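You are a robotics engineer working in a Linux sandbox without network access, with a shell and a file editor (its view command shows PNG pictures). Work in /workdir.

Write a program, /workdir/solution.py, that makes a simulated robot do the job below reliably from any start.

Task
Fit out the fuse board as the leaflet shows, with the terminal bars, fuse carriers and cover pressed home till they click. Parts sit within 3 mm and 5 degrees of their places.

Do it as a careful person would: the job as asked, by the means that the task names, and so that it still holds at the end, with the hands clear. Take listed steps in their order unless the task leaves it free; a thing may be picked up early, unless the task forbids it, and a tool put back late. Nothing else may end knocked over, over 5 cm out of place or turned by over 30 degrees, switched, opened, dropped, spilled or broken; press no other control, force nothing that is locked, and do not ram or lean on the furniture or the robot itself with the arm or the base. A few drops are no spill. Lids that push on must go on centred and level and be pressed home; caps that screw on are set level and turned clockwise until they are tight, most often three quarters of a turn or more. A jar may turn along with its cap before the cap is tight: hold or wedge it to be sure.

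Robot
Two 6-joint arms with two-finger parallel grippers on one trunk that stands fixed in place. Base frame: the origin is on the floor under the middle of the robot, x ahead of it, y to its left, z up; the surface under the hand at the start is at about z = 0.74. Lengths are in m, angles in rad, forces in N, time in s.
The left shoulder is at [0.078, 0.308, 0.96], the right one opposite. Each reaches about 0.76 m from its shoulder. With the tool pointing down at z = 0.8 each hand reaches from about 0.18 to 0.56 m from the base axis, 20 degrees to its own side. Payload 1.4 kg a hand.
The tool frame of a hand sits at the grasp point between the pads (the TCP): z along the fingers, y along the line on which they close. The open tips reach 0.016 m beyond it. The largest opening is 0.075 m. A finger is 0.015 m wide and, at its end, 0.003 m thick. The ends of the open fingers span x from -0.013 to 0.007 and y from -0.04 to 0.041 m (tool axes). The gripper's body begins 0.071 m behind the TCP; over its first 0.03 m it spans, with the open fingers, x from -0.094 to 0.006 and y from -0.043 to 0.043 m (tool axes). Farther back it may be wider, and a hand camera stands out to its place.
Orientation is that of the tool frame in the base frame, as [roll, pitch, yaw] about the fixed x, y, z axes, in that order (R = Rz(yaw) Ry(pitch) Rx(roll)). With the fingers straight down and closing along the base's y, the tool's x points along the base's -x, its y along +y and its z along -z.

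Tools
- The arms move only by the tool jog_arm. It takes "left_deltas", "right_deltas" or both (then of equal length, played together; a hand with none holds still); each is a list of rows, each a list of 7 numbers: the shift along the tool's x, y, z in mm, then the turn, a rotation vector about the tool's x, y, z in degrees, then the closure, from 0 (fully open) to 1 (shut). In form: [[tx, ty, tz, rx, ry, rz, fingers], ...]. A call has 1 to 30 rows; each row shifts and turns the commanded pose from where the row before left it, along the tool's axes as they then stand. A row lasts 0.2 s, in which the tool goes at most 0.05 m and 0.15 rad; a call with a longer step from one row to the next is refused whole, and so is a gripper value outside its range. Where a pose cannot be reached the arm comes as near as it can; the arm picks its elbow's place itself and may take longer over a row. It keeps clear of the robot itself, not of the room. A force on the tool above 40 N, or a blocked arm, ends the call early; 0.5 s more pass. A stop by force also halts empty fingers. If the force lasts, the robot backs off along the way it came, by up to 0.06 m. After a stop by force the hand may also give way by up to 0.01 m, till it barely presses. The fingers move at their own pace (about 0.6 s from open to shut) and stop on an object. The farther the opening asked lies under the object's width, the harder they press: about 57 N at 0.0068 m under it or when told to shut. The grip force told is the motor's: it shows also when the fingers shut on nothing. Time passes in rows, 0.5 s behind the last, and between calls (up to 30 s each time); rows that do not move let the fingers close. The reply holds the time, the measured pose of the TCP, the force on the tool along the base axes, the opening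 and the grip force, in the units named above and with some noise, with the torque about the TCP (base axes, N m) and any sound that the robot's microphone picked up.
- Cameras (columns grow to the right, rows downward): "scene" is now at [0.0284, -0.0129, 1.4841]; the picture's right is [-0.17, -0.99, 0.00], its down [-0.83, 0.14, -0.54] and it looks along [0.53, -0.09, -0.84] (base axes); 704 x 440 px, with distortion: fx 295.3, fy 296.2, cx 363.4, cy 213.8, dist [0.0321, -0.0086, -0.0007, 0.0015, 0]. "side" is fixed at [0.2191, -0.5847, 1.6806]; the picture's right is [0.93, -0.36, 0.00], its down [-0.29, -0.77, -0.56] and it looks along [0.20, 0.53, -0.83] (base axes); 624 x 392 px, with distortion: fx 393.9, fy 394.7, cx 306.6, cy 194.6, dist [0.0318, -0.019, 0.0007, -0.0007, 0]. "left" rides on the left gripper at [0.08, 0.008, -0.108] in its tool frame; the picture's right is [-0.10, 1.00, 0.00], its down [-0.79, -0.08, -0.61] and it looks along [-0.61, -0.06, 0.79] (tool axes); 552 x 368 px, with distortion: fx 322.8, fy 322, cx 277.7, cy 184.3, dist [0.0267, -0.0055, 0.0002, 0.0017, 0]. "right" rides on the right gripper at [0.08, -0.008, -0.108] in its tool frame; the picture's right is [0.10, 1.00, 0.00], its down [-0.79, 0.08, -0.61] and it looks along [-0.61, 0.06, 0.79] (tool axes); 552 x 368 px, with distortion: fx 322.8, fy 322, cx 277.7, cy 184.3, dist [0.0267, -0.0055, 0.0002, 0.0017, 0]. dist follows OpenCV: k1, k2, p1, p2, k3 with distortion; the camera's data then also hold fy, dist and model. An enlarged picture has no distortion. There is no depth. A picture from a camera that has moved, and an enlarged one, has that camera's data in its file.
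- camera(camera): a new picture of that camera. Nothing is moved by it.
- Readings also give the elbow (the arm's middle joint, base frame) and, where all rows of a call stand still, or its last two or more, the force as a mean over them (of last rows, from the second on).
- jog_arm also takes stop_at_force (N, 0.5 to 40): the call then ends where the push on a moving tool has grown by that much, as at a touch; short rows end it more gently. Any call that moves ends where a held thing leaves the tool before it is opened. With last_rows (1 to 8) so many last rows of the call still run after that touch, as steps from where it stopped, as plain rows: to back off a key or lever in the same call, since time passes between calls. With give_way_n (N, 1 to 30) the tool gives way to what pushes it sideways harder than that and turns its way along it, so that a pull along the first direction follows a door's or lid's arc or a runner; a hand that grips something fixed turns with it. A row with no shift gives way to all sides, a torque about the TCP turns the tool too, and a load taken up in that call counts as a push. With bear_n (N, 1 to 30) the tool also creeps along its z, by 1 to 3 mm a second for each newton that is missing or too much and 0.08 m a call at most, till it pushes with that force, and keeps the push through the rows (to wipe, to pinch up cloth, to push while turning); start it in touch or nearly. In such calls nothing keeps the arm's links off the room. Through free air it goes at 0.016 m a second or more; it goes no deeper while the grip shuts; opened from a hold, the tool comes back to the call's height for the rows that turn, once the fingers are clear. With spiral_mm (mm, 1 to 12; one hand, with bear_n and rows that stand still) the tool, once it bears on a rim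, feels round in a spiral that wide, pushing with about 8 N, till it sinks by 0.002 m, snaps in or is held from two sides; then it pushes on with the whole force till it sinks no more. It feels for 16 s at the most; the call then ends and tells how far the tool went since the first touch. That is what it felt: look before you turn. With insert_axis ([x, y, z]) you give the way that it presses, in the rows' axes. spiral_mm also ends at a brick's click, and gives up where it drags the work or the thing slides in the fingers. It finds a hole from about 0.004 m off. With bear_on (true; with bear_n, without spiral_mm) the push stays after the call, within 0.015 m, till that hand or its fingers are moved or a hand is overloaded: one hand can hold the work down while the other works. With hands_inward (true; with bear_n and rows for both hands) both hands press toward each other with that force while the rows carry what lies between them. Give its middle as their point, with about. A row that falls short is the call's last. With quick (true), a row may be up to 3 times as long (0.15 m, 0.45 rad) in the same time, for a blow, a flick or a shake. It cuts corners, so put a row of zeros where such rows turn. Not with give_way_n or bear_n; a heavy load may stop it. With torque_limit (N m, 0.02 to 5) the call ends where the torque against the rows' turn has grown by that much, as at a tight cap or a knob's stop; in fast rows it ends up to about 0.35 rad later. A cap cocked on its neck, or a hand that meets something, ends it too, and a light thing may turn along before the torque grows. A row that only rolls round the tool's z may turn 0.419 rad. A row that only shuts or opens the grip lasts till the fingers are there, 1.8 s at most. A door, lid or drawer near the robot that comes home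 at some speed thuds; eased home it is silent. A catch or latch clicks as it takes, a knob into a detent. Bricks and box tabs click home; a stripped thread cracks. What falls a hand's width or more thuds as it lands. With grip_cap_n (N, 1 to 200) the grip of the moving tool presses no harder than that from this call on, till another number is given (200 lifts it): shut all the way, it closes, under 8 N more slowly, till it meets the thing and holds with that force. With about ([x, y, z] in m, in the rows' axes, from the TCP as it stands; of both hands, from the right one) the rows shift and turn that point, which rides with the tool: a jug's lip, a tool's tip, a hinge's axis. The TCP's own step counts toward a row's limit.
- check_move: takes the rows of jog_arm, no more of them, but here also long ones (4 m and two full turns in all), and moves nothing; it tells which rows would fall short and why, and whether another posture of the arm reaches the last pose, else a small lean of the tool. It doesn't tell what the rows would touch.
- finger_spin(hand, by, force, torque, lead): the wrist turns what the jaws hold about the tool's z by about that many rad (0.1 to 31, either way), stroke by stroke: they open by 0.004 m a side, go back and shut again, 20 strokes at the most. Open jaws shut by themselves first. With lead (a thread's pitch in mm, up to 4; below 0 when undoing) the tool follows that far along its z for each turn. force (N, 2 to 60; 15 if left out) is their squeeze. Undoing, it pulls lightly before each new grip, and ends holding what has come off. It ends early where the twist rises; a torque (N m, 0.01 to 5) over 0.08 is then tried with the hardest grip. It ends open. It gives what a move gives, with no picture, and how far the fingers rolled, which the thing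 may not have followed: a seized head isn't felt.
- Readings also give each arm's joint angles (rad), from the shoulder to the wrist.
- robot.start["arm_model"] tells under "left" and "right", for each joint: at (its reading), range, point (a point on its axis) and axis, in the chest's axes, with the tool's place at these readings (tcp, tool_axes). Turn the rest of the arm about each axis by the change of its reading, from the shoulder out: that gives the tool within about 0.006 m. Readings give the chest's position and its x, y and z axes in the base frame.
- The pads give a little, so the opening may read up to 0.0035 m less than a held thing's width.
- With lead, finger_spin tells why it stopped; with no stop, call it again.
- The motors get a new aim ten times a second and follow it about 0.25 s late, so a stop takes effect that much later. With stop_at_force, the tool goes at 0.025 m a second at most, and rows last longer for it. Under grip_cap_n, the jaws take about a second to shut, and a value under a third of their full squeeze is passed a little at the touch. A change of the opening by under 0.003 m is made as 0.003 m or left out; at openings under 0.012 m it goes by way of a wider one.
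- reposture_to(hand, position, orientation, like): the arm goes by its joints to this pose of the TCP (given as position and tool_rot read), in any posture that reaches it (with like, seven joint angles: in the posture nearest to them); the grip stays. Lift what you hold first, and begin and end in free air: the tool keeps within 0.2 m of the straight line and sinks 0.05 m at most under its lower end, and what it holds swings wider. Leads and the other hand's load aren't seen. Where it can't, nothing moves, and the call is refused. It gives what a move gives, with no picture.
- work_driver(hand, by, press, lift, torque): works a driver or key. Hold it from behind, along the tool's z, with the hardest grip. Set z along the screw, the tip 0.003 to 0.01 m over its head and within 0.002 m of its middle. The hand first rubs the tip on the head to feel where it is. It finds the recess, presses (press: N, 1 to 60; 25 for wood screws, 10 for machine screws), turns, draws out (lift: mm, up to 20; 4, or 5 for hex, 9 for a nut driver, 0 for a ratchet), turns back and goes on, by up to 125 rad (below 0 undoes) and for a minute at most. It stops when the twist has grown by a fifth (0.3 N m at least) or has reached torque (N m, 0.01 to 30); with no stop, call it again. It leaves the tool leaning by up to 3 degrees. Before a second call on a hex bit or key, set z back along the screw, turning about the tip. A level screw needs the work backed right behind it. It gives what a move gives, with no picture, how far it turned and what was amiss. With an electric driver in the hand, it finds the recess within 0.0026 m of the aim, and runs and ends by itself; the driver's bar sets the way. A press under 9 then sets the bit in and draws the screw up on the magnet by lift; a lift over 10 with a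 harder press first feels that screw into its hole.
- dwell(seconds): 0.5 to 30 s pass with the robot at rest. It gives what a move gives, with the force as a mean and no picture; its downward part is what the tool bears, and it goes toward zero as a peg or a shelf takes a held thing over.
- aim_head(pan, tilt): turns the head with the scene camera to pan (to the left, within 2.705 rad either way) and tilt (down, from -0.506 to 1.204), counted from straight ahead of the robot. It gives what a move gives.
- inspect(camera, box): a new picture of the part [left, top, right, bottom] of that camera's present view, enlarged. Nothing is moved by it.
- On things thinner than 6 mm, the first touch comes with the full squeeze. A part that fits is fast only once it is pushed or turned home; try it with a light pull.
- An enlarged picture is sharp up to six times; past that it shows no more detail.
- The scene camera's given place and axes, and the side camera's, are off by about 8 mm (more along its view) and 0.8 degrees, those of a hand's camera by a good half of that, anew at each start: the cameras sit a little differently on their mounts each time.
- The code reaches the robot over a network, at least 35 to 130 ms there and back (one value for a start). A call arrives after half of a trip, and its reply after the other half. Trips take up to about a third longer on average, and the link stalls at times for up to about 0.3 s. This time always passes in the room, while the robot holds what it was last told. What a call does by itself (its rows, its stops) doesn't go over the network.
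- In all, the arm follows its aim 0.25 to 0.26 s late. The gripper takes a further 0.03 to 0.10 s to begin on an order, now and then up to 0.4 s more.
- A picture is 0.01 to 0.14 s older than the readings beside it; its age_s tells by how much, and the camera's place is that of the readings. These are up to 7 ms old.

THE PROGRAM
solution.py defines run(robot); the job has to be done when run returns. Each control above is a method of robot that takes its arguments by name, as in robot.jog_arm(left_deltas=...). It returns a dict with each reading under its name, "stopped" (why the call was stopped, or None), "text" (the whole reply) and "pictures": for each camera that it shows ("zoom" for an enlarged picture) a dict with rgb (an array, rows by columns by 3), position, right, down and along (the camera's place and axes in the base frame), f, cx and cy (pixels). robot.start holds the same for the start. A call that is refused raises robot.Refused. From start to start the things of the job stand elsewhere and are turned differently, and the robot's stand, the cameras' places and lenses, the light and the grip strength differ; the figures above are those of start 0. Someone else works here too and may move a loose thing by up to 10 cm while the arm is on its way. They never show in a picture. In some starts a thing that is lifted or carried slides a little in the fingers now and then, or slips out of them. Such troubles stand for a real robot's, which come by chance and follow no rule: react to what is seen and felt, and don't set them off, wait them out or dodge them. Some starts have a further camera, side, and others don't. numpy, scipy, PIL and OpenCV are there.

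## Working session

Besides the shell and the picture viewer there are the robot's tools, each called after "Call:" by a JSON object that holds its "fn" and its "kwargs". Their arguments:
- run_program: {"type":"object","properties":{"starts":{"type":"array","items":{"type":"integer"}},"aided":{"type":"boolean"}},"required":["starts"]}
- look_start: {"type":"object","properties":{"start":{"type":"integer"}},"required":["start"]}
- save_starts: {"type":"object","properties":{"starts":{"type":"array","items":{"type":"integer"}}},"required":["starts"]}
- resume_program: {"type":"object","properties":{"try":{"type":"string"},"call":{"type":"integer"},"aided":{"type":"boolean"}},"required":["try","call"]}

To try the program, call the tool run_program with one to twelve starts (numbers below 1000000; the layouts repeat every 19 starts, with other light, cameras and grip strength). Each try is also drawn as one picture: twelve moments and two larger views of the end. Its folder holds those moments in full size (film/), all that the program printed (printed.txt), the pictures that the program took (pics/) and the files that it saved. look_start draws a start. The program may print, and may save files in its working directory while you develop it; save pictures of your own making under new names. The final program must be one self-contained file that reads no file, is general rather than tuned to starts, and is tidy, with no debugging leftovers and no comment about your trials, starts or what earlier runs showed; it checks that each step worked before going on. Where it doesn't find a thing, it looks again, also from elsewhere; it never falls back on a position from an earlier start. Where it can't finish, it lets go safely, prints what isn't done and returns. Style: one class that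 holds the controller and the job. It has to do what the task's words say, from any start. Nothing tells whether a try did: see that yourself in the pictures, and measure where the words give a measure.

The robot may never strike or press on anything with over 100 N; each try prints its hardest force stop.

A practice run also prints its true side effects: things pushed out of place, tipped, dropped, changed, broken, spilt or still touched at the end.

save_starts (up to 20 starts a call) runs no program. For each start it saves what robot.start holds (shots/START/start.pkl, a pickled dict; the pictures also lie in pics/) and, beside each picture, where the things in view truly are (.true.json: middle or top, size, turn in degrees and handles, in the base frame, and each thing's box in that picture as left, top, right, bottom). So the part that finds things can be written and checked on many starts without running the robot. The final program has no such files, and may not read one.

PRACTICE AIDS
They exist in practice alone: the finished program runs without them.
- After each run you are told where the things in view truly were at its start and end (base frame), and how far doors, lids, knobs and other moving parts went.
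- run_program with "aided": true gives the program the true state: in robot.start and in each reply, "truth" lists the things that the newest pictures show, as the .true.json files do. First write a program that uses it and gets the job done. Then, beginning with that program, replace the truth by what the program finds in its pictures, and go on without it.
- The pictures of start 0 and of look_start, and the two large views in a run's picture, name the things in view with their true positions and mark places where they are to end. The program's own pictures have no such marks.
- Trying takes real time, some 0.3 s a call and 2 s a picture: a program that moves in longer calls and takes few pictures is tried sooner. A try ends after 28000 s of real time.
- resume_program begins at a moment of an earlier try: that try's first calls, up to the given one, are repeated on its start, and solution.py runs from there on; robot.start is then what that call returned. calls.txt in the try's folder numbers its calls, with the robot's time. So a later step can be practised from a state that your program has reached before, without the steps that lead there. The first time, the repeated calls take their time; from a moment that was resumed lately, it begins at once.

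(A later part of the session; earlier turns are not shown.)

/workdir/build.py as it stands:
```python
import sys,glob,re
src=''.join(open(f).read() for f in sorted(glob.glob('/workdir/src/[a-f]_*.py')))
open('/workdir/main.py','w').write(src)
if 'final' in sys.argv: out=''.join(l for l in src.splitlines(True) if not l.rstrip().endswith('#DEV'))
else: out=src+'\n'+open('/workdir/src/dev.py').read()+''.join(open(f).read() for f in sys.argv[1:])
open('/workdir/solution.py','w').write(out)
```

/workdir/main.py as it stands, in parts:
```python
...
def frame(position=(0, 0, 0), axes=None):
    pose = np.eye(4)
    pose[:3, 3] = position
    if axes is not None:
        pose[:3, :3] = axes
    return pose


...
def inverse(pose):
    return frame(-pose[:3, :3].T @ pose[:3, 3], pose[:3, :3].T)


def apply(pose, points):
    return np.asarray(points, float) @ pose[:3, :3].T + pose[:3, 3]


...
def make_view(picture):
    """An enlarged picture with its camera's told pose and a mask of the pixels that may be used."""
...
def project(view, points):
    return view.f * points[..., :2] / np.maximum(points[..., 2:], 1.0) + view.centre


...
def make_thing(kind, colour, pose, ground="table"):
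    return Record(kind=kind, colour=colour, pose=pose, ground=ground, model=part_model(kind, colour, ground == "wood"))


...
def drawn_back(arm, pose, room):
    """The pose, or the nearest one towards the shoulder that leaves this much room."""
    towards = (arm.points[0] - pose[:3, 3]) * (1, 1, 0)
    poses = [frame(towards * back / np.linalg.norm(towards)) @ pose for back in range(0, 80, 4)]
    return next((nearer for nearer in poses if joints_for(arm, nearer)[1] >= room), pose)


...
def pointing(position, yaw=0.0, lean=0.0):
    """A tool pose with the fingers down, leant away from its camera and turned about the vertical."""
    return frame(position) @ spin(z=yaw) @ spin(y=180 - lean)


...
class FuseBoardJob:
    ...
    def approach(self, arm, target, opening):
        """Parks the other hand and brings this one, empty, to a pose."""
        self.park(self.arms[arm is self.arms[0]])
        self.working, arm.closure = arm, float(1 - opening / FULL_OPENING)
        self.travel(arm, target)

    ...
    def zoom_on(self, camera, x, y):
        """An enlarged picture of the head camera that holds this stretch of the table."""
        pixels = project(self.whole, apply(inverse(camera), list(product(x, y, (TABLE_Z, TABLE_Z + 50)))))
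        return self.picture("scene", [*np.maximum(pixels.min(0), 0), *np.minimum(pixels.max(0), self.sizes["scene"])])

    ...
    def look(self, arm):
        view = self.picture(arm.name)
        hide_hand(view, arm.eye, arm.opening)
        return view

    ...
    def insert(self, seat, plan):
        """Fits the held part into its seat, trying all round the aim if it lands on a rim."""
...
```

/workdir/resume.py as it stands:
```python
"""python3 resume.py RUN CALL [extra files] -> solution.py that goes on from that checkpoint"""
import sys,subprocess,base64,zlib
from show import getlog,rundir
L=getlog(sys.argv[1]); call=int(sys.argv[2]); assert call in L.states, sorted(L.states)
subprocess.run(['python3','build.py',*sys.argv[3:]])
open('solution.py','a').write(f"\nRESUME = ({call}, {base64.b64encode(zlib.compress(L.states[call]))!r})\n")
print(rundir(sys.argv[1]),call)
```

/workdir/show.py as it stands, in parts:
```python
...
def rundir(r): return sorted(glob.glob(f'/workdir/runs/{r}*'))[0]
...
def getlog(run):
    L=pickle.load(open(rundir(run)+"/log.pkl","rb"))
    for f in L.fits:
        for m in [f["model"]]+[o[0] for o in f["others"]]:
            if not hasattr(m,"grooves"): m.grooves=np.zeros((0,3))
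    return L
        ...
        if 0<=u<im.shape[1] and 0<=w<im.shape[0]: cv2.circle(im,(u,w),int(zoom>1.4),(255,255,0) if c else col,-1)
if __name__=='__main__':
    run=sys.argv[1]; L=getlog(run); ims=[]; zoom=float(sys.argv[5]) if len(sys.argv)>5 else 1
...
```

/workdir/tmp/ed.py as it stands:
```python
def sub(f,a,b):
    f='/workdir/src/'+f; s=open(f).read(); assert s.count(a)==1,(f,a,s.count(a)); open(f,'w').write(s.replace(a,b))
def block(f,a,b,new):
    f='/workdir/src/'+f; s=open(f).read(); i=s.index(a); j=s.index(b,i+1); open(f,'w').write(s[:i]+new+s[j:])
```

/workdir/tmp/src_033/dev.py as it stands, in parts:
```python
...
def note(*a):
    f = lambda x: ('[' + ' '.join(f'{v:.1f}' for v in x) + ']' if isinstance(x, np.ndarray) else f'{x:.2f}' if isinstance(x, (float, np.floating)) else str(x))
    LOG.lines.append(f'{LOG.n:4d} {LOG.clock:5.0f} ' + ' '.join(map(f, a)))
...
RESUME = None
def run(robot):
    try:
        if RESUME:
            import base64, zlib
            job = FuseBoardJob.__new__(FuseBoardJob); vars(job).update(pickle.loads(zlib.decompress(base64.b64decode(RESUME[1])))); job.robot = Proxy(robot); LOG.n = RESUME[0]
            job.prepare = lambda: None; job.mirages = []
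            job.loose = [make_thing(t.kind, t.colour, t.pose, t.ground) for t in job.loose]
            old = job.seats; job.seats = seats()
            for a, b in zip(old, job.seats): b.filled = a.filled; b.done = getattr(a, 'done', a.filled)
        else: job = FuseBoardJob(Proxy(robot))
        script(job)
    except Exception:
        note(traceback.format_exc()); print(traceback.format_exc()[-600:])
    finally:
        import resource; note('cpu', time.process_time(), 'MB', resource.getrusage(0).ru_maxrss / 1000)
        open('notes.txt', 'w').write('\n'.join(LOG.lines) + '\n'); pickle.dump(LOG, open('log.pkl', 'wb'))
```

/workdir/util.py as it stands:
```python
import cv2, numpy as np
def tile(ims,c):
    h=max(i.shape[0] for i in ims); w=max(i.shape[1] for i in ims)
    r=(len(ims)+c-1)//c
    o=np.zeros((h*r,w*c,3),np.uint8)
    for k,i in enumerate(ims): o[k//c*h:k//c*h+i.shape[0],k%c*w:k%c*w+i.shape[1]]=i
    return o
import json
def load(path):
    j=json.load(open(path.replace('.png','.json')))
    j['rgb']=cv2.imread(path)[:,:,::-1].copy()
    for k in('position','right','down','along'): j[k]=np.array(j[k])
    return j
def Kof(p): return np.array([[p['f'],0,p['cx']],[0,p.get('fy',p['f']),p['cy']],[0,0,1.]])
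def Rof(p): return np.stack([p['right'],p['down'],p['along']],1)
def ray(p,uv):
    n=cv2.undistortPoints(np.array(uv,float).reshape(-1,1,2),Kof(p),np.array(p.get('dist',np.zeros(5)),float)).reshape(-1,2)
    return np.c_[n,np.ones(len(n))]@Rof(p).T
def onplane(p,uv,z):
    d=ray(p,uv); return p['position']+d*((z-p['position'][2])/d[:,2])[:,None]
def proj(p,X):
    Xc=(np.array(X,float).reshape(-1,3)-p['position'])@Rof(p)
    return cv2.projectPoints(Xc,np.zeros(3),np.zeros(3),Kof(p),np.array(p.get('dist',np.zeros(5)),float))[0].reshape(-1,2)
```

Call:
{"fn": "run_program", "kwargs": {"starts": [91,92,93,94]}}

```text
start 91: the program ran to its end; ended at 397 s after 223 calls; force stops 0; side effects: none; picture: runs/036_start91/film.png
truly, at the start (base frame, m): green fuse shield middle [0.382, 0.214, 0.747], turned -57.0 degrees; red fuse shield middle [0.558, 0.336, 0.747], turned -68.0 degrees; white fuse shield middle [0.47, 0.29, 0.747], turned -62.0 degrees; blue fuse shield middle [0.463, 0.224, 0.747], turned -97.0 degrees; red fuse shield middle [0.589, 0.283, 0.747], turned -75.0 degrees; yellow fuse shield middle [0.374, 0.329, 0.747], turned -116.0 degrees; white fuse shield middle [0.514, 0.42, 0.747], turned -113.0 degrees; blue fuse shield middle [0.556, 0.227, 0.747], turned -71.0 degrees; green fuse carrier middle [0.34, -0.331, 0.767], turned -118.0 degrees; red fuse carrier middle [0.413, -0.193, 0.767], turned -118.0 degrees; white fuse carrier middle [0.459, -0.277, 0.767], turned -118.0 degrees; blue fuse carrier middle [0.364, -0.285, 0.767], turned -118.0 degrees; red fuse carrier middle [0.41, -0.368, 0.767], turned -118.0 degrees; yellow fuse carrier middle [0.484, -0.231, 0.767], turned -118.0 degrees; white fuse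 carrier middle [0.389, -0.239, 0.767], turned -118.0 degrees; blue fuse carrier middle [0.435, -0.322, 0.767], turned -118.0 degrees
truly, at the end (base frame, m):

start 92: the program ran to its end; ended at 367 s after 206 calls; force stops 0; side effects: none; picture: runs/036_start92/film.png
truly, at the start (base frame, m): green fuse shield middle [0.396, 0.202, 0.747], turned -81.0 degrees; red fuse shield middle [0.588, 0.346, 0.747], turned -80.0 degrees; white fuse shield middle [0.399, 0.262, 0.747], turned -79.0 degrees; blue fuse shield middle [0.385, 0.151, 0.747], turned -74.0 degrees; red fuse shield middle [0.484, 0.208, 0.747], turned -85.0 degrees; yellow fuse shield middle [0.487, 0.278, 0.747], turned -73.0 degrees; white fuse shield middle [0.525, 0.409, 0.747], turned -112.0 degrees; blue fuse shield middle [0.576, 0.248, 0.747], turned -59.0 degrees; green fuse carrier middle [0.499, -0.428, 0.767], turned -68.0 degrees; red fuse carrier middle [0.442, -0.283, 0.767], turned -68.0 degrees; white fuse carrier middle [0.535, -0.302, 0.767], turned -68.0 degrees; blue fuse carrier middle [0.48, -0.38, 0.767], turned -68.0 degrees; red fuse carrier middle [0.574, -0.398, 0.767], turned -68.0 degrees; yellow fuse carrier middle [0.516, -0.253, 0.767], turned -68.0 degrees; white fuse carrier middle [0.461, -0.331, 0.767], turned -68.0 degrees; blue fuse carrier middle [0.555, -0.35, 0.767], turned -68.0 degrees
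truly, at the end (base frame, m): green fuse shield middle [0.434, 0.223, 0.747], turned 0.0 degrees; red fuse shield middle [0.588, 0.346, 0.747], turned -80.0 degrees; white fuse shield middle [0.399, 0.262, 0.747], turned -79.0 degrees; blue fuse shield middle [0.368, 0.115, 0.747], turned -62.0 degrees; red fuse shield middle [0.484, 0.213, 0.747], turned -95.0 degrees; yellow fuse shield middle [0.508, 0.255, 0.747], turned -68.0 degrees; white fuse shield middle [0.502, 0.364, 0.751], turned -158.0 degrees; blue fuse shield middle [0.569, 0.212, 0.747], turned -65.0 degrees; green fuse carrier middle [0.519, -0.403, 0.771], turned -51.0 degrees; red fuse carrier middle [0.464, -0.263, 0.771], turned -68.0 degrees; white fuse carrier middle [0.521, -0.272, 0.776], turned -79.0 degrees; blue fuse carrier middle [0.476, -0.372, 0.767], turned -67.0 degrees; red fuse carrier middle [0.549, -0.414, 0.771], turned -50.0 degrees; yellow fuse carrier middle [0.382, -0.257, 0.75], turned 124.0 degrees; white fuse carrier middle [0.483, -0.311, 0.771], turned -68.0 degrees; blue fuse carrier middle [0.622, -0.3, 0.75], turned -31.0 degrees

start 93: the program ran to its end; ended at 364 s after 210 calls; force stops 0; side effects: none; picture: runs/036_start93/film.png
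truly, at the start (base frame, m): green fuse shield middle [0.383, 0.224, 0.747], turned -62.0 degrees; red fuse shield middle [0.547, 0.34, 0.747], turned -92.0 degrees; white fuse shield middle [0.398, 0.381, 0.747], turned -71.0 degrees; blue fuse shield middle [0.375, 0.134, 0.747], turned -123.0 degrees; red fuse shield middle [0.687, 0.164, 0.747], turned -115.0 degrees; yellow fuse shield middle [0.474, 0.302, 0.747], turned -79.0 degrees; white fuse shield middle [0.554, 0.412, 0.747], turned -126.0 degrees; blue fuse shield middle [0.545, 0.249, 0.747], turned -78.0 degrees; green fuse carrier middle [0.504, -0.41, 0.767], turned -69.0 degrees; red fuse carrier middle [0.449, -0.264, 0.767], turned -69.0 degrees; white fuse carrier middle [0.542, -0.284, 0.767], turned -69.0 degrees; blue fuse carrier middle [0.486, -0.361, 0.767], turned -69.0 degrees; red fuse carrier middle [0.579, -0.382, 0.767], turned -69.0 degrees; yellow fuse carrier middle [0.524, -0.236, 0.767], turned -69.0 degrees; white fuse carrier middle [0.467, -0.313, 0.767], turned -69.0 degrees; blue fuse carrier middle [0.561, -0.333, 0.767], turned -69.0 degrees
truly, at the end (base frame, m): green fuse shield middle [0.416, 0.118, 0.747], turned -6.0 degrees; red fuse shield middle [0.547, 0.34, 0.747], turned -92.0 degrees; white fuse shield middle [0.398, 0.381, 0.747], turned -71.0 degrees; blue fuse shield middle [0.377, 0.13, 0.747], turned -121.0 degrees; red fuse shield middle [0.687, 0.164, 0.747], turned -115.0 degrees; yellow fuse shield middle [0.5, 0.273, 0.747], turned -89.0 degrees; white fuse shield middle [0.555, 0.405, 0.747], turned -121.0 degrees; blue fuse shield middle [0.532, 0.252, 0.751], turned -85.0 degrees; green fuse carrier middle [0.523, -0.382, 0.767],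 turned -69.0 degrees; red fuse carrier middle [0.398, -0.16, 0.759], turned 96.0 degrees; white fuse carrier middle [0.513, -0.292, 0.771], turned -69.0 degrees; blue fuse carrier middle [0.384, -0.395, 0.759], turned -69.0 degrees; red fuse carrier middle [0.567, -0.382, 0.785], turned -70.0 degrees; yellow fuse carrier middle [0.515, -0.214, 0.75], turned -70.0 degrees; white fuse carrier middle [0.463, -0.31, 0.767], turned -70.0 degrees; blue fuse carrier middle [0.554, -0.32, 0.767], turned -69.0 degrees

start 94: the program ran to its end; ended at 337 s after 197 calls; force stops 0; side effects: none; picture: runs/036_start94/film.png
truly, at the start (base frame, m): green fuse shield middle [0.395, 0.204, 0.747], turned -76.0 degrees; red fuse shield middle [0.551, 0.335, 0.747], turned -84.0 degrees; white fuse shield middle [0.439, 0.407, 0.747], turned -110.0 degrees; blue fuse shield middle [0.458, 0.26, 0.747], turned -74.0 degrees; red fuse shield middle [0.538, 0.288, 0.747], turned -104.0 degrees; yellow fuse shield middle [0.46, 0.317, 0.747], turned -102.0 degrees; white fuse shield middle [0.539, 0.418, 0.747], turned -83.0 degrees; blue fuse shield middle [0.504, 0.214, 0.747], turned -86.0 degrees; green fuse carrier middle [0.46, -0.389, 0.767], turned -84.0 degrees; red fuse carrier middle [0.445, -0.234, 0.767], turned -84.0 degrees; white fuse carrier middle [0.53, -0.278, 0.767], turned -84.0 degrees; blue fuse carrier middle [0.455, -0.337, 0.767], turned -84.0 degrees; red fuse carrier middle [0.54, -0.381, 0.767], turned -84.0 degrees; yellow fuse carrier middle [0.525, -0.226, 0.767], turned -84.0 degrees; white fuse carrier middle [0.45, -0.285, 0.767], turned -84.0 degrees; blue fuse carrier middle [0.535, -0.329, 0.767], turned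 -84.0 degrees
truly, at the end (base frame, m): green fuse shield middle [0.368, 0.249, 0.747], turned -76.0 degrees; red fuse shield middle [0.552, 0.311, 0.747], turned -96.0 degrees; white fuse shield middle [0.439, 0.407, 0.747], turned -110.0 degrees; blue fuse shield middle [0.461, 0.247, 0.751], turned -53.0 degrees; red fuse shield middle [0.538, 0.288, 0.747], turned -104.0 degrees; yellow fuse shield middle [0.411, 0.322, 0.747], turned -101.0 degrees; white fuse shield middle [0.553, 0.374, 0.747], turned -158.0 degrees; blue fuse shield middle [0.521, 0.204, 0.747], turned -97.0 degrees; green fuse carrier middle [0.487, -0.377, 0.771], turned -84.0 degrees; red fuse carrier middle [0.33, -0.243, 0.759], turned -85.0 degrees; white fuse carrier middle [0.501, -0.27, 0.776], turned -174.0 degrees; blue fuse carrier middle [0.481, -0.315, 0.772], turned -82.0 degrees; red fuse carrier middle [0.54, -0.379, 0.767], turned -84.0 degrees; yellow fuse carrier middle [0.519, -0.225, 0.785], turned -84.0 degrees; white fuse carrier middle [0.374, -0.251, 0.763], turned -107.0 degrees; blue fuse carrier middle [0.653, -0.237, 0.75], turned 92.0 degrees
```

```bash
cd /workdir && ls runs | tail -6 && python3 - <<'EOF'
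import sys,glob; sys.path.insert(0,'/workdir')
import cv2, numpy as np
from util import tile
ims=[]
for s in (91,92,93,94):
    f=sorted(glob.glob(f'runs/036_start{s}/pics/*_zoom.png'),key=lambda f:int(f.split('/')[-1].split('_')[0]))[-3:]
    print([cv2.imread(x).shape for x in f])
    ims.append(cv2.imread(f[0]))
cv2.imwrite('tmp/a.png',tile(ims,2))
EOF
grep -h "drop\|no way\|Error" runs/036_start92/notes.txt | cut -c1-120 | head -40
```

```text
034_start89
035_start89
036_start91
036_start92
036_start93
036_start94
[(442, 704, 3), (442, 704, 3), (442, 704, 3)]
[(442, 704, 3), (442, 704, 3), (442, 704, 3)]
[(442, 704, 3), (442, 704, 3), (442, 704, 3)]
[(442, 704, 3), (442, 704, 3), (442, 704, 3)]
  38    67 no way terminal bar 1
  38    67 no way terminal bar 2
  46    98 == drop green shield of way 1 [406.2 194.5] (0, 10) 4
  49   103    dropped [527.2 130.1 850.7]
  59   120 == drop white shield of way 3 [532.3 406.1] (0, 10) 1
  62   124    dropped [550.6 326.5 842.3]
  71   138 == drop blue shield of way 4 [586.5 242.8] (0, 15) 3
  74   143    dropped [570.6 122.6 844.8]
  83   157 == drop yellow shield of way 6 [496.0 272.7] (0, 20) 3
  86   162    dropped [537.0 181.1 851.0]
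  98   190 == drop blue shield of way 8 [397.7 143.9] (1, 25) 3
 101   195    dropped [472.8 47.6 841.9]
 110   213 == drop green carrier of way 1 [511.2 -438.1] (1, 48) 3
 113   217    dropped [583.8 -314.0 853.4]
 123   235 == drop red carrier of way 2 [454.2 -290.7] (1, 44) 3
 126   239    dropped [509.5 -230.9 867.2]
 135   254 == drop white carrier of way 3 [475.7 -338.9] (1, 35) 2
 138   258    dropped [524.3 -265.4 866.3]
 148   275 == drop blue carrier of way 4 [567.9 -359.2] (1, 30) 3
 151   280    dropped [588.2 -228.3 859.7]
 160   296 == drop red carrier of way 5 [586.4 -408.5] (1, 25) 0
 163   299    dropped [595.4 -326.2 862.0]
 172   314 == drop yellow carrier of way 6 [528.1 -262.4] (1, 25) 4
 175   319    dropped [550.5 -148.5 863.7]
 184   334 == drop white carrier of way 7 [547.5 -311.5] (1, 20) 0
 187   338    dropped [555.9 -250.1 862.5]
 196   354 == drop blue carrier of way 8 [490.4 -389.5] (1, 15) 2
 199   358    dropped [526.1 -307.6 863.2]
```

View /workdir/tmp/a.png

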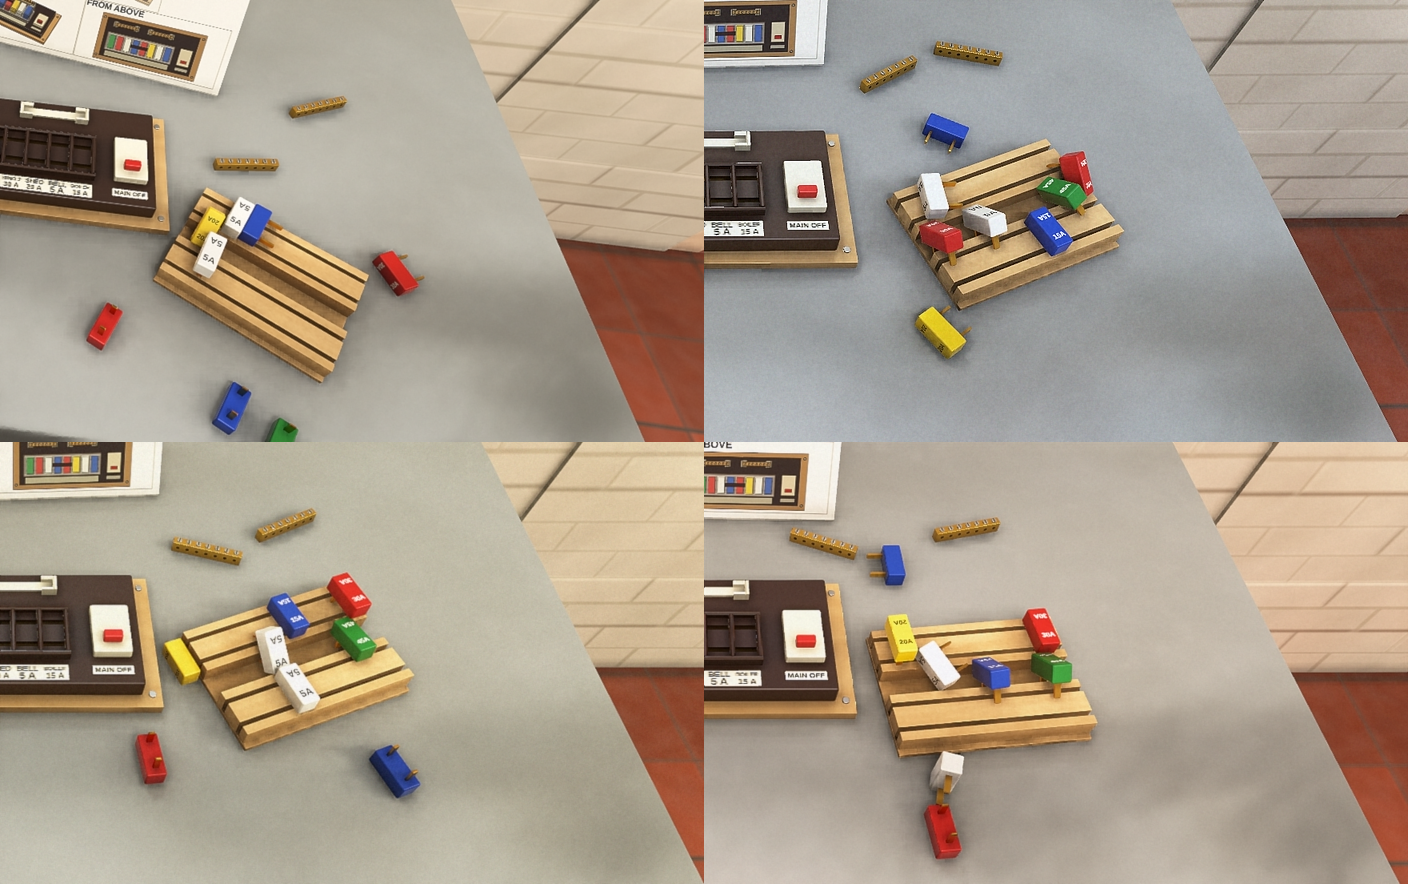

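```bash
cd /workdir && python3 - <<'EOF'
import sys,glob; sys.path.insert(0,'/workdir')
import cv2, numpy as np
from util import tile
ims=[]
for s in (91,92,93,94):
    f=sorted(glob.glob(f'runs/036_start{s}/pics/*_zoom.png'),key=lambda f:int(f.split('/')[-1].split('_')[0]))[-3:]
    ims.append(cv2.imread(f[2])[60:420,200:704])
cv2.imwrite('tmp/a.png',cv2.resize(tile(ims,2),None,fx=1.3,fy=1.3,interpolation=cv2.INTER_CUBIC))
EOF
python3 - <<'EOF'
import json,glob
f=sorted(glob.glob('/workdir/shots/*/pics/*scene*.true.json'))[0]; d=json.load(open(f)); print(f); print(str(d)[:300]); 
t=d if isinstance(d,list) else list(d.values())[0]
print([x for x in t if 'carrier' in str(x)][0])
EOF
```

```text
/workdir/shots/0/pics/000_scene.true.json
{'time_s': 0.0, 'things': [{'name': 'green fuse shield', 'centre': [0.379, 0.273, 0.747], 'size': [0.022, 0.052, 0.014], 'yaw': -100.0, 'tilt': 0, 'foot_top_z': [0.74, 0.754], 'box': [228, 264, 243, 286]}, {'name': 'red fuse shield', 'centre': [0.566, 0.333, 0.747], 'size': [0.022, 0.052, 0.014], 'yTraceback (most recent call last):
  File "<stdin>", line 4, in <module>
TypeError: 'float' object is not iterable
```

View /workdir/tmp/a.png

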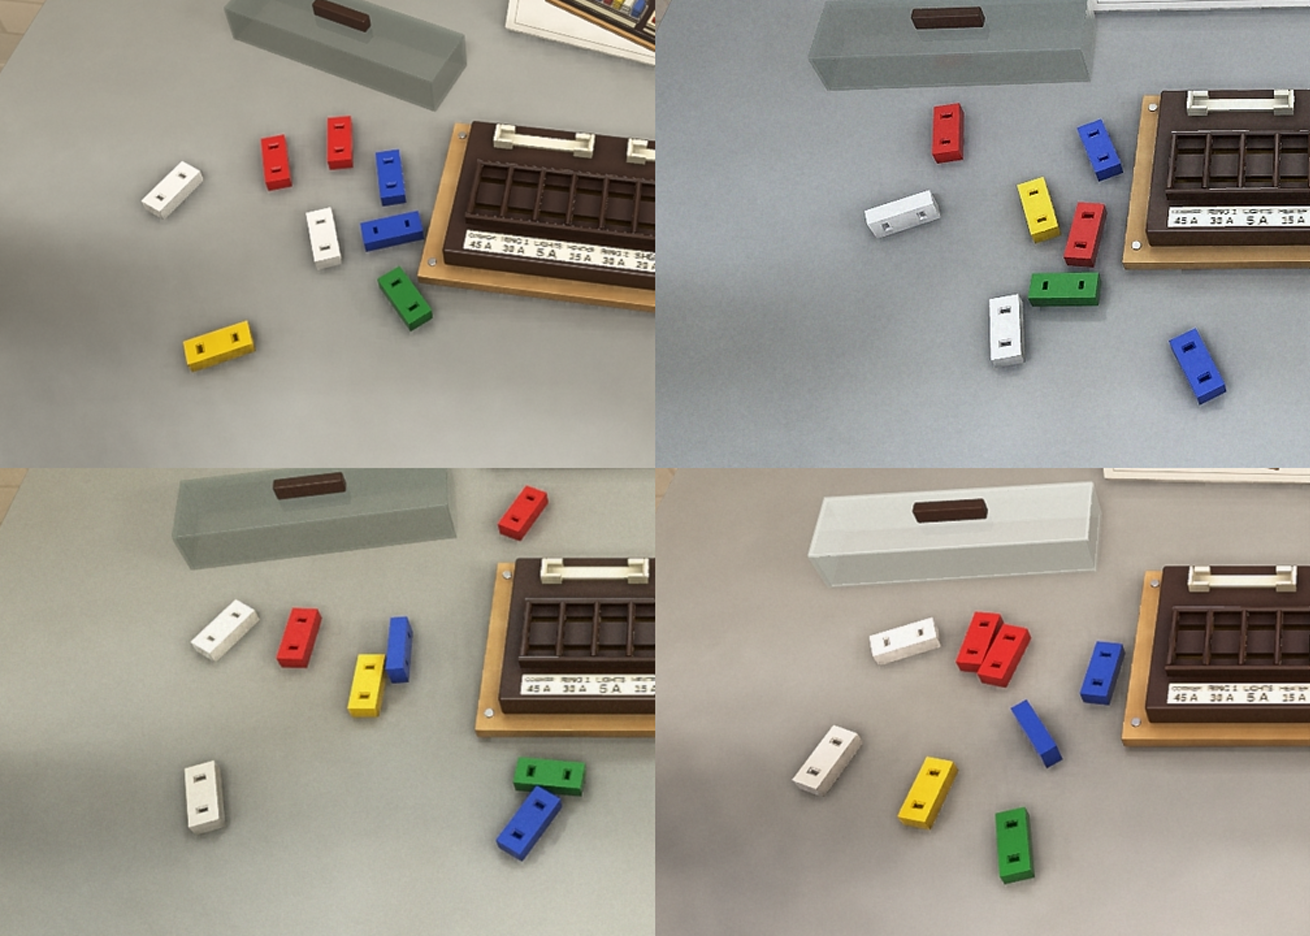

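```bash
cd /workdir
cat > tmp/s_shots.py <<'EOF'

def script(job):
    truth = {}
    def gather(r):
        for t in r.get('truth', []): truth[(t['name'], tuple(np.round(t['centre'], 2)))] = t
    gather(job.robot.start); gather(job.robot.camera(camera='scene'))
    for y in (-340, 0, 340): gather(job.robot.inspect(camera='scene', box=[0, 0, *job.sizes['scene']]))
    out = []
    for t in truth.values():
        x, y, z = np.array(t['centre']) * 1000
        view = job.zoom_on(job.head, (x - 50, x + 50), (y - 60, y + 60))
        out.append(dict(truth=t, head=(view.call, job.head)))
    job.loose = [make_thing('carrier', 'white', frame(np.array(o['truth']['centre']) * 1000 + (0, 0, 5))) for o in out]
    for o in sorted(out, key=lambda o: o['truth']['centre'][1]):
        x, y, z = np.array(o['truth']['centre']) * 1000; arm = job.arms[int(y < 0)]
        try:
            job.approach(arm, drawn_back(arm, pointing((x, y, z + 58), -arm.side * 10, 20), 11), 60)
            view = job.look(arm); o['hand'] = (view.call, arm.pose @ inverse(arm.eye), arm.eye, arm.opening)
        except RuntimeError as e: note(e)
    pickle.dump(out, open('shots.pkl', 'wb')); note(len(out))
EOF
for s in 91 92 93 94; do grep checkpoint runs/036_start$s/notes.txt; done; python3 resume.py 036_start92 206 tmp/s_shots.py
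```

```text
 223   397 checkpoint
 206   367 checkpoint
 210   364 checkpoint
 197   337 checkpoint
/workdir/runs/036_start92 206
```

```bash
cd /workdir && cat > resume.py <<'EOF'
"""python3 resume.py RUN CALL [RUN CALL ...] [extra files] -> solution.py that goes on from those checkpoints (chosen by the clock)"""
import sys,subprocess,base64,zlib
from show import getlog,rundir
args=[a for a in sys.argv[1:] if not a.endswith('.py')]
subprocess.run(['python3','build.py',*[a for a in sys.argv[1:] if a.endswith('.py')]])
out={}
for run,call in zip(args[::2],map(int,args[1::2])):
    L=getlog(run); assert call in L.states, sorted(L.states)
    out[[r['clock'] for n,_,_,r in L.calls if n==call][0]]=(call,base64.b64encode(zlib.compress(L.states[call]))); print(rundir(run),call)
open('solution.py','a').write(f"\nRESUME = {out!r}\n")
EOF
cd tmp && python3 - <<'EOF'
from ed import *
sub('dev.py',"""            import base64, zlib
""","""            import base64, zlib
            call, blob = RESUME[min(RESUME, key=lambda c: abs(c - robot.start['clock']))]
""")
sub('dev.py',"b64decode(RESUME[1])","b64decode(blob)")
sub('dev.py',"LOG.n = RESUME[0]","LOG.n = call")
EOF
cd .. && python3 resume.py 036_start91 223 036_start92 206 036_start93 210 036_start94 197 tmp/s_shots.py
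```

```text
/workdir/runs/036_start91 223
/workdir/runs/036_start92 206
/workdir/runs/036_start93 210
/workdir/runs/036_start94 197
```

Call:
{"fn": "resume_program", "kwargs": {"try": "036_start92", "call": 206, "aided": true}}

```text
start 92: the program ran to its end; ended at 367 s after 1 calls; force stops 0; side effects: none; picture: runs/037_start92/film.png
truly, at the start (base frame, m): green fuse shield middle [0.396, 0.202, 0.747], turned -81.0 degrees; red fuse shield middle [0.588, 0.346, 0.747], turned -80.0 degrees; white fuse shield middle [0.399, 0.262, 0.747], turned -79.0 degrees; blue fuse shield middle [0.385, 0.151, 0.747], turned -74.0 degrees; red fuse shield middle [0.484, 0.208, 0.747], turned -85.0 degrees; yellow fuse shield middle [0.487, 0.278, 0.747], turned -73.0 degrees; white fuse shield middle [0.525, 0.409, 0.747], turned -112.0 degrees; blue fuse shield middle [0.576, 0.248, 0.747], turned -59.0 degrees; green fuse carrier middle [0.499, -0.428, 0.767], turned -68.0 degrees; red fuse carrier middle [0.442, -0.283, 0.767], turned -68.0 degrees; white fuse carrier middle [0.535, -0.302, 0.767], turned -68.0 degrees; blue fuse carrier middle [0.48, -0.38, 0.767], turned -68.0 degrees; red fuse carrier middle [0.574, -0.398, 0.767], turned -68.0 degrees; yellow fuse carrier middle [0.516, -0.253, 0.767], turned -68.0 degrees; white fuse carrier middle [0.461, -0.331, 0.767], turned -68.0 degrees; blue fuse carrier middle [0.555, -0.35, 0.767], turned -68.0 degrees
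truly, at the end (base frame, m): green fuse shield middle [0.434, 0.223, 0.747], turned 0.0 degrees; red fuse shield middle [0.588, 0.346, 0.747], turned -80.0 degrees; white fuse shield middle [0.399, 0.262, 0.747], turned -79.0 degrees; blue fuse shield middle [0.368, 0.115, 0.747], turned -62.0 degrees; red fuse shield middle [0.484, 0.213, 0.747], turned -95.0 degrees; yellow fuse shield middle [0.508, 0.255, 0.747], turned -68.0 degrees; white fuse shield middle [0.502, 0.364, 0.751], turned -158.0 degrees; blue fuse shield middle [0.569, 0.212, 0.747], turned -65.0 degrees; green fuse carrier middle [0.519, -0.403, 0.771], turned -51.0 degrees; red fuse carrier middle [0.464, -0.263, 0.771], turned -68.0 degrees; white fuse carrier middle [0.521, -0.272, 0.776], turned -79.0 degrees; blue fuse carrier middle [0.476, -0.372, 0.767], turned -67.0 degrees; red fuse carrier middle [0.549, -0.414, 0.771], turned -50.0 degrees; yellow fuse carrier middle [0.382, -0.257, 0.75], turned 124.0 degrees; white fuse carrier middle [0.483, -0.311, 0.771], turned -68.0 degrees; blue fuse carrier middle [0.622, -0.3, 0.75], turned -31.0 degrees
Traceback (most recent call last):
  File "solution.py", line 1538, in run
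    script(job)
    ~~~~~~^^^^^
  File "solution.py", line 1549, in script
    gather(job.robot.start); gather(job.robot.camera(camera='scene'))
                                    ~~~~~~~~~~~~~~~~^^^^^^^^^^^^^^^^
  File "solution.py", line 1504, in f
    elif 'pictures' in r: r['pictures']['zoom']['call'] = LOG.n
                          ~~~~~~~~~~~~~^^^^^^^^
KeyError: 'zoom'
```

```bash
cd /workdir && sed -i "s/gather(job.robot.start); gather(job.robot.camera(camera='scene'))/gather(job.robot._r.camera(camera='scene')); LOG.n += 1/; /for y in (-340, 0, 340): gather/d" tmp/s_shots.py && sed -i "s/    out = \[\]/    out = []; note(len(truth)); print(list(truth.values())[-1])/" tmp/s_shots.py && python3 resume.py 036_start91 223 036_start92 206 036_start93 210 036_start94 197 tmp/s_shots.py
```

```text
/workdir/runs/036_start91 223
/workdir/runs/036_start92 206
/workdir/runs/036_start93 210
/workdir/runs/036_start94 197
```

Call:
{"fn": "resume_program", "kwargs": {"try": "036_start92", "call": 206, "aided": true}}

```text
start 92: the program ran to its end; ended at 431 s after 71 calls; force stops 0; side effects: none; picture: runs/038_start92/film.png
truly, at the start (base frame, m): green fuse shield middle [0.396, 0.202, 0.747], turned -81.0 degrees; red fuse shield middle [0.588, 0.346, 0.747], turned -80.0 degrees; white fuse shield middle [0.399, 0.262, 0.747], turned -79.0 degrees; blue fuse shield middle [0.385, 0.151, 0.747], turned -74.0 degrees; red fuse shield middle [0.484, 0.208, 0.747], turned -85.0 degrees; yellow fuse shield middle [0.487, 0.278, 0.747], turned -73.0 degrees; white fuse shield middle [0.525, 0.409, 0.747], turned -112.0 degrees; blue fuse shield middle [0.576, 0.248, 0.747], turned -59.0 degrees; green fuse carrier middle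 [0.499, -0.428, 0.767], turned -68.0 degrees; red fuse carrier middle [0.442, -0.283, 0.767], turned -68.0 degrees; white fuse carrier middle [0.535, -0.302, 0.767], turned -68.0 degrees; blue fuse carrier middle [0.48, -0.38, 0.767], turned -68.0 degrees; red fuse carrier middle [0.574, -0.398, 0.767], turned -68.0 degrees; yellow fuse carrier middle [0.516, -0.253, 0.767], turned -68.0 degrees; white fuse carrier middle [0.461, -0.331, 0.767], turned -68.0 degrees; blue fuse carrier middle [0.555, -0.35, 0.767], turned -68.0 degrees
truly, at the end (base frame, m): green fuse shield middle [0.434, 0.223, 0.747], turned 0.0 degrees; red fuse shield middle [0.588, 0.346, 0.747], turned -80.0 degrees; white fuse shield middle [0.399, 0.262, 0.747], turned -79.0 degrees; blue fuse shield middle [0.368, 0.115, 0.747], turned -62.0 degrees; red fuse shield middle [0.484, 0.213, 0.747], turned -95.0 degrees; yellow fuse shield middle [0.508, 0.255, 0.747], turned -68.0 degrees; white fuse shield middle [0.502, 0.364, 0.751], turned -158.0 degrees; blue fuse shield middle [0.569, 0.212, 0.747], turned -65.0 degrees; green fuse carrier middle [0.519, -0.403, 0.771], turned -51.0 degrees; red fuse carrier middle [0.464, -0.263, 0.771], turned -68.0 degrees; white fuse carrier middle [0.521, -0.272, 0.776], turned -79.0 degrees; blue fuse carrier middle [0.476, -0.372, 0.767], turned -67.0 degrees; red fuse carrier middle [0.549, -0.414, 0.771], turned -50.0 degrees; yellow fuse carrier middle [0.382, -0.257, 0.75], turned 124.0 degrees; white fuse carrier middle [0.483, -0.311, 0.771], turned -68.0 degrees; blue fuse carrier middle [0.622, -0.3, 0.75], turned -31.0 degrees
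{'name': 'blue fuse carrier', 'centre': [0.622, -0.3, 0.75], 'size': [0.02, 0.046, 0.038], 'yaw': -31.0, 'tilt': 90, 'foot_top_z': [0.74, 0.76]}
```

Call:
{"fn": "resume_program", "kwargs": {"try": "036_start91", "call": 223, "aided": true}}

```text
start 91: the program ran to its end; ended at 397 s after 1 calls; force stops 0; side effects: none; picture: runs/039_start91/film.png
truly, at the start (base frame, m): green fuse shield middle [0.382, 0.214, 0.747], turned -57.0 degrees; red fuse shield middle [0.558, 0.336, 0.747], turned -68.0 degrees; white fuse shield middle [0.47, 0.29, 0.747], turned -62.0 degrees; blue fuse shield middle [0.463, 0.224, 0.747], turned -97.0 degrees; red fuse shield middle [0.589, 0.283, 0.747], turned -75.0 degrees; yellow fuse shield middle [0.374, 0.329, 0.747], turned -116.0 degrees; white fuse shield middle [0.514, 0.42, 0.747], turned -113.0 degrees; blue fuse shield middle [0.556, 0.227, 0.747], turned -71.0 degrees; green fuse carrier middle [0.34, -0.331, 0.767], turned -118.0 degrees; red fuse carrier middle [0.413, -0.193, 0.767], turned -118.0 degrees; white fuse carrier middle [0.459, -0.277, 0.767], turned -118.0 degrees; blue fuse carrier middle [0.364, -0.285, 0.767], turned -118.0 degrees; red fuse carrier middle [0.41, -0.368, 0.767], turned -118.0 degrees; yellow fuse carrier middle [0.484, -0.231, 0.767], turned -118.0 degrees; white fuse carrier middle [0.389, -0.239, 0.767], turned -118.0 degrees; blue fuse carrier middle [0.435, -0.322, 0.767], turned -118.0 degrees
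truly, at the end (base frame, m): 
Traceback (most recent call last):
  File "solution.py", line 1538, in run
    script(job)
    ~~~~~~^^^^^
  File "solution.py", line 1550, in script
    out = []; note(len(truth)); print(list(truth.values())[-1])
                                      ~~~~~~~~~~~~~~~~~~~~^^^^
IndexError: list index out of range
```

Call:
{"fn": "resume_program", "kwargs": {"try": "036_start93", "call": 210, "aided": true}}

```text
start 93: the program ran to its end; ended at 431 s after 71 calls; force stops 0; side effects: none; picture: runs/040_start93/film.png
truly, at the start (base frame, m): green fuse shield middle [0.383, 0.224, 0.747], turned -62.0 degrees; red fuse shield middle [0.547, 0.34, 0.747], turned -92.0 degrees; white fuse shield middle [0.398, 0.381, 0.747], turned -71.0 degrees; blue fuse shield middle [0.375, 0.134, 0.747], turned -123.0 degrees; red fuse shield middle [0.687, 0.164, 0.747], turned -115.0 degrees; yellow fuse shield middle [0.474, 0.302, 0.747], turned -79.0 degrees; white fuse shield middle [0.554, 0.412, 0.747], turned -126.0 degrees; blue fuse shield middle [0.545, 0.249, 0.747], turned -78.0 degrees; green fuse carrier middle [0.504, -0.41, 0.767], turned -69.0 degrees; red fuse carrier middle [0.449, -0.264, 0.767], turned -69.0 degrees; white fuse carrier middle [0.542, -0.284, 0.767], turned -69.0 degrees; blue fuse carrier middle [0.486, -0.361, 0.767], turned -69.0 degrees; red fuse carrier middle [0.579, -0.382, 0.767], turned -69.0 degrees; yellow fuse carrier middle [0.524, -0.236, 0.767], turned -69.0 degrees; white fuse carrier middle [0.467, -0.313, 0.767], turned -69.0 degrees; blue fuse carrier middle [0.561, -0.333, 0.767], turned -69.0 degrees
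truly, at the end (base frame, m): green fuse shield middle [0.416, 0.118, 0.747], turned -6.0 degrees; red fuse shield middle [0.547, 0.34, 0.747], turned -92.0 degrees; white fuse shield middle [0.398, 0.381, 0.747], turned -71.0 degrees; blue fuse shield middle [0.377, 0.13, 0.747], turned -121.0 degrees; red fuse shield middle [0.687, 0.164, 0.747], turned -115.0 degrees; yellow fuse shield middle [0.5, 0.273, 0.747], turned -89.0 degrees; white fuse shield middle [0.555, 0.405, 0.747], turned -121.0 degrees; blue fuse shield middle [0.532, 0.252, 0.751], turned -85.0 degrees; green fuse carrier middle [0.523, -0.382, 0.767], turned -69.0 degrees; red fuse carrier middle [0.398, -0.16, 0.759], turned 96.0 degrees; white fuse carrier middle [0.513, -0.292, 0.771], turned -69.0 degrees; blue fuse carrier middle [0.384, -0.395, 0.759], turned -69.0 degrees; red fuse carrier middle [0.567, -0.382, 0.785], turned -70.0 degrees; yellow fuse carrier middle [0.515, -0.214, 0.75], turned -70.0 degrees; white fuse carrier middle [0.463, -0.31, 0.767], turned -70.0 degrees; blue fuse carrier middle [0.554, -0.32, 0.767], turned -69.0 degrees
{'name': 'blue fuse carrier', 'centre': [0.554, -0.32, 0.767], 'size': [0.02, 0.046, 0.038], 'yaw': -69.0, 'tilt': 0, 'foot_top_z': [0.748, 0.786]}
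```

Call:
{"fn": "resume_program", "kwargs": {"try": "036_start94", "call": 197, "aided": true}}

```text
start 94: the program ran to its end; ended at 404 s after 72 calls; force stops 0; side effects: none; picture: runs/041_start94/film.png
truly, at the start (base frame, m): green fuse shield middle [0.395, 0.204, 0.747], turned -76.0 degrees; red fuse shield middle [0.551, 0.335, 0.747], turned -84.0 degrees; white fuse shield middle [0.439, 0.407, 0.747], turned -110.0 degrees; blue fuse shield middle [0.458, 0.26, 0.747], turned -74.0 degrees; red fuse shield middle [0.538, 0.288, 0.747], turned -104.0 degrees; yellow fuse shield middle [0.46, 0.317, 0.747], turned -102.0 degrees; white fuse shield middle [0.539, 0.418, 0.747], turned -83.0 degrees; blue fuse shield middle [0.504, 0.214, 0.747], turned -86.0 degrees; green fuse carrier middle [0.46, -0.389, 0.767], turned -84.0 degrees; red fuse carrier middle [0.445, -0.234, 0.767], turned -84.0 degrees; white fuse carrier middle [0.53, -0.278, 0.767], turned -84.0 degrees; blue fuse carrier middle [0.455, -0.337, 0.767], turned -84.0 degrees; red fuse carrier middle [0.54, -0.381, 0.767], turned -84.0 degrees; yellow fuse carrier middle [0.525, -0.226, 0.767], turned -84.0 degrees; white fuse carrier middle [0.45, -0.285, 0.767], turned -84.0 degrees; blue fuse carrier middle [0.535, -0.329, 0.767], turned -84.0 degrees
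truly, at the end (base frame, m): green fuse shield middle [0.368, 0.249, 0.747], turned -76.0 degrees; red fuse shield middle [0.552, 0.311, 0.747], turned -96.0 degrees; white fuse shield middle [0.439, 0.407, 0.747], turned -110.0 degrees; blue fuse shield middle [0.461, 0.247, 0.751], turned -53.0 degrees; red fuse shield middle [0.538, 0.288, 0.747], turned -104.0 degrees; yellow fuse shield middle [0.411, 0.322, 0.747], turned -101.0 degrees; white fuse shield middle [0.553, 0.374, 0.747], turned -158.0 degrees; blue fuse shield middle [0.521, 0.204, 0.747], turned -97.0 degrees; green fuse carrier middle [0.487, -0.377, 0.771], turned -84.0 degrees; red fuse carrier middle [0.33, -0.243, 0.759], turned -85.0 degrees; white fuse carrier middle [0.501, -0.27, 0.776], turned -174.0 degrees; blue fuse carrier middle [0.481, -0.315, 0.772], turned -82.0 degrees; red fuse carrier middle [0.54, -0.379, 0.767], turned -84.0 degrees; yellow fuse carrier middle [0.519, -0.225, 0.785], turned -84.0 degrees; white fuse carrier middle [0.374, -0.251, 0.763], turned -107.0 degrees; blue fuse carrier middle [0.653, -0.237, 0.75], turned 92.0 degrees
{'name': 'blue fuse carrier', 'centre': [0.653, -0.237, 0.75], 'size': [0.02, 0.046, 0.038], 'yaw': 92.0, 'tilt': 90, 'foot_top_z': [0.74, 0.76]}
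```

```bash
cd /workdir && cat > tmp/shots.py <<'EOF'
import sys,pickle,glob; sys.path.insert(0,'/workdir')
from show import *
def shots(runs=('038','040','041')):
    out=[]
    for run in runs:
        d=rundir(run); L=getlog(run)
        files=sorted(glob.glob(d+'/pics/*_zoom.png'),key=lambda f:int(f.split('/')[-1].split('_')[0]))
        S=pickle.load(open(d+'/shots.pkl','rb'))
        calls=sorted([o['head'][0] for o in S]+[o['hand'][0] for o in S if 'hand' in o]); assert len(calls)==len(files),(len(calls),len(files))
        for o in S:
            o['run']=run; o['headfile']=files[calls.index(o['head'][0])]; o['handfile']='hand' in o and files[calls.index(o['hand'][0])]
            w=o['truth']['name'].split(); o['kind'],o['colour']=w[2],w[0]; o['centre']=np.array(o['truth']['centre'])*1000
            out.append(o)
    return out
def view_of(f):
    p=load(f); v=make_view(p); v.raw=p['rgb']; return v
if __name__=='__main__':
    S=shots(); ims=[]
    for n,o in enumerate(S):
        t=o['truth']
        if t['tilt']>3 or o['centre'][2] not in (747,767):
            v=view_of(o['headfile']); c=project(v,apply(inverse(o['head'][1]),o['centre'])); r=int(v.f*42/800)
            im=cv2.resize(cv2.getRectSubPix(v.raw,(2*r,2*r),tuple(map(float,c))),(200,200),interpolation=cv2.INTER_AREA)[...,::-1].copy()
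            cv2.putText(im,f"{n} t{t['tilt']} y{t['yaw']:.0f} z{o['centre'][2]:.0f}",(2,12),0,.45,(0,0,0)); ims.append(im)
    print(v.f,v.size,len(S))
    cv2.imwrite('/workdir/tmp/a.png',tile(ims,6))
EOF
python3 tmp/shots.py
```

```text
3777.2 [704 442] 48
```

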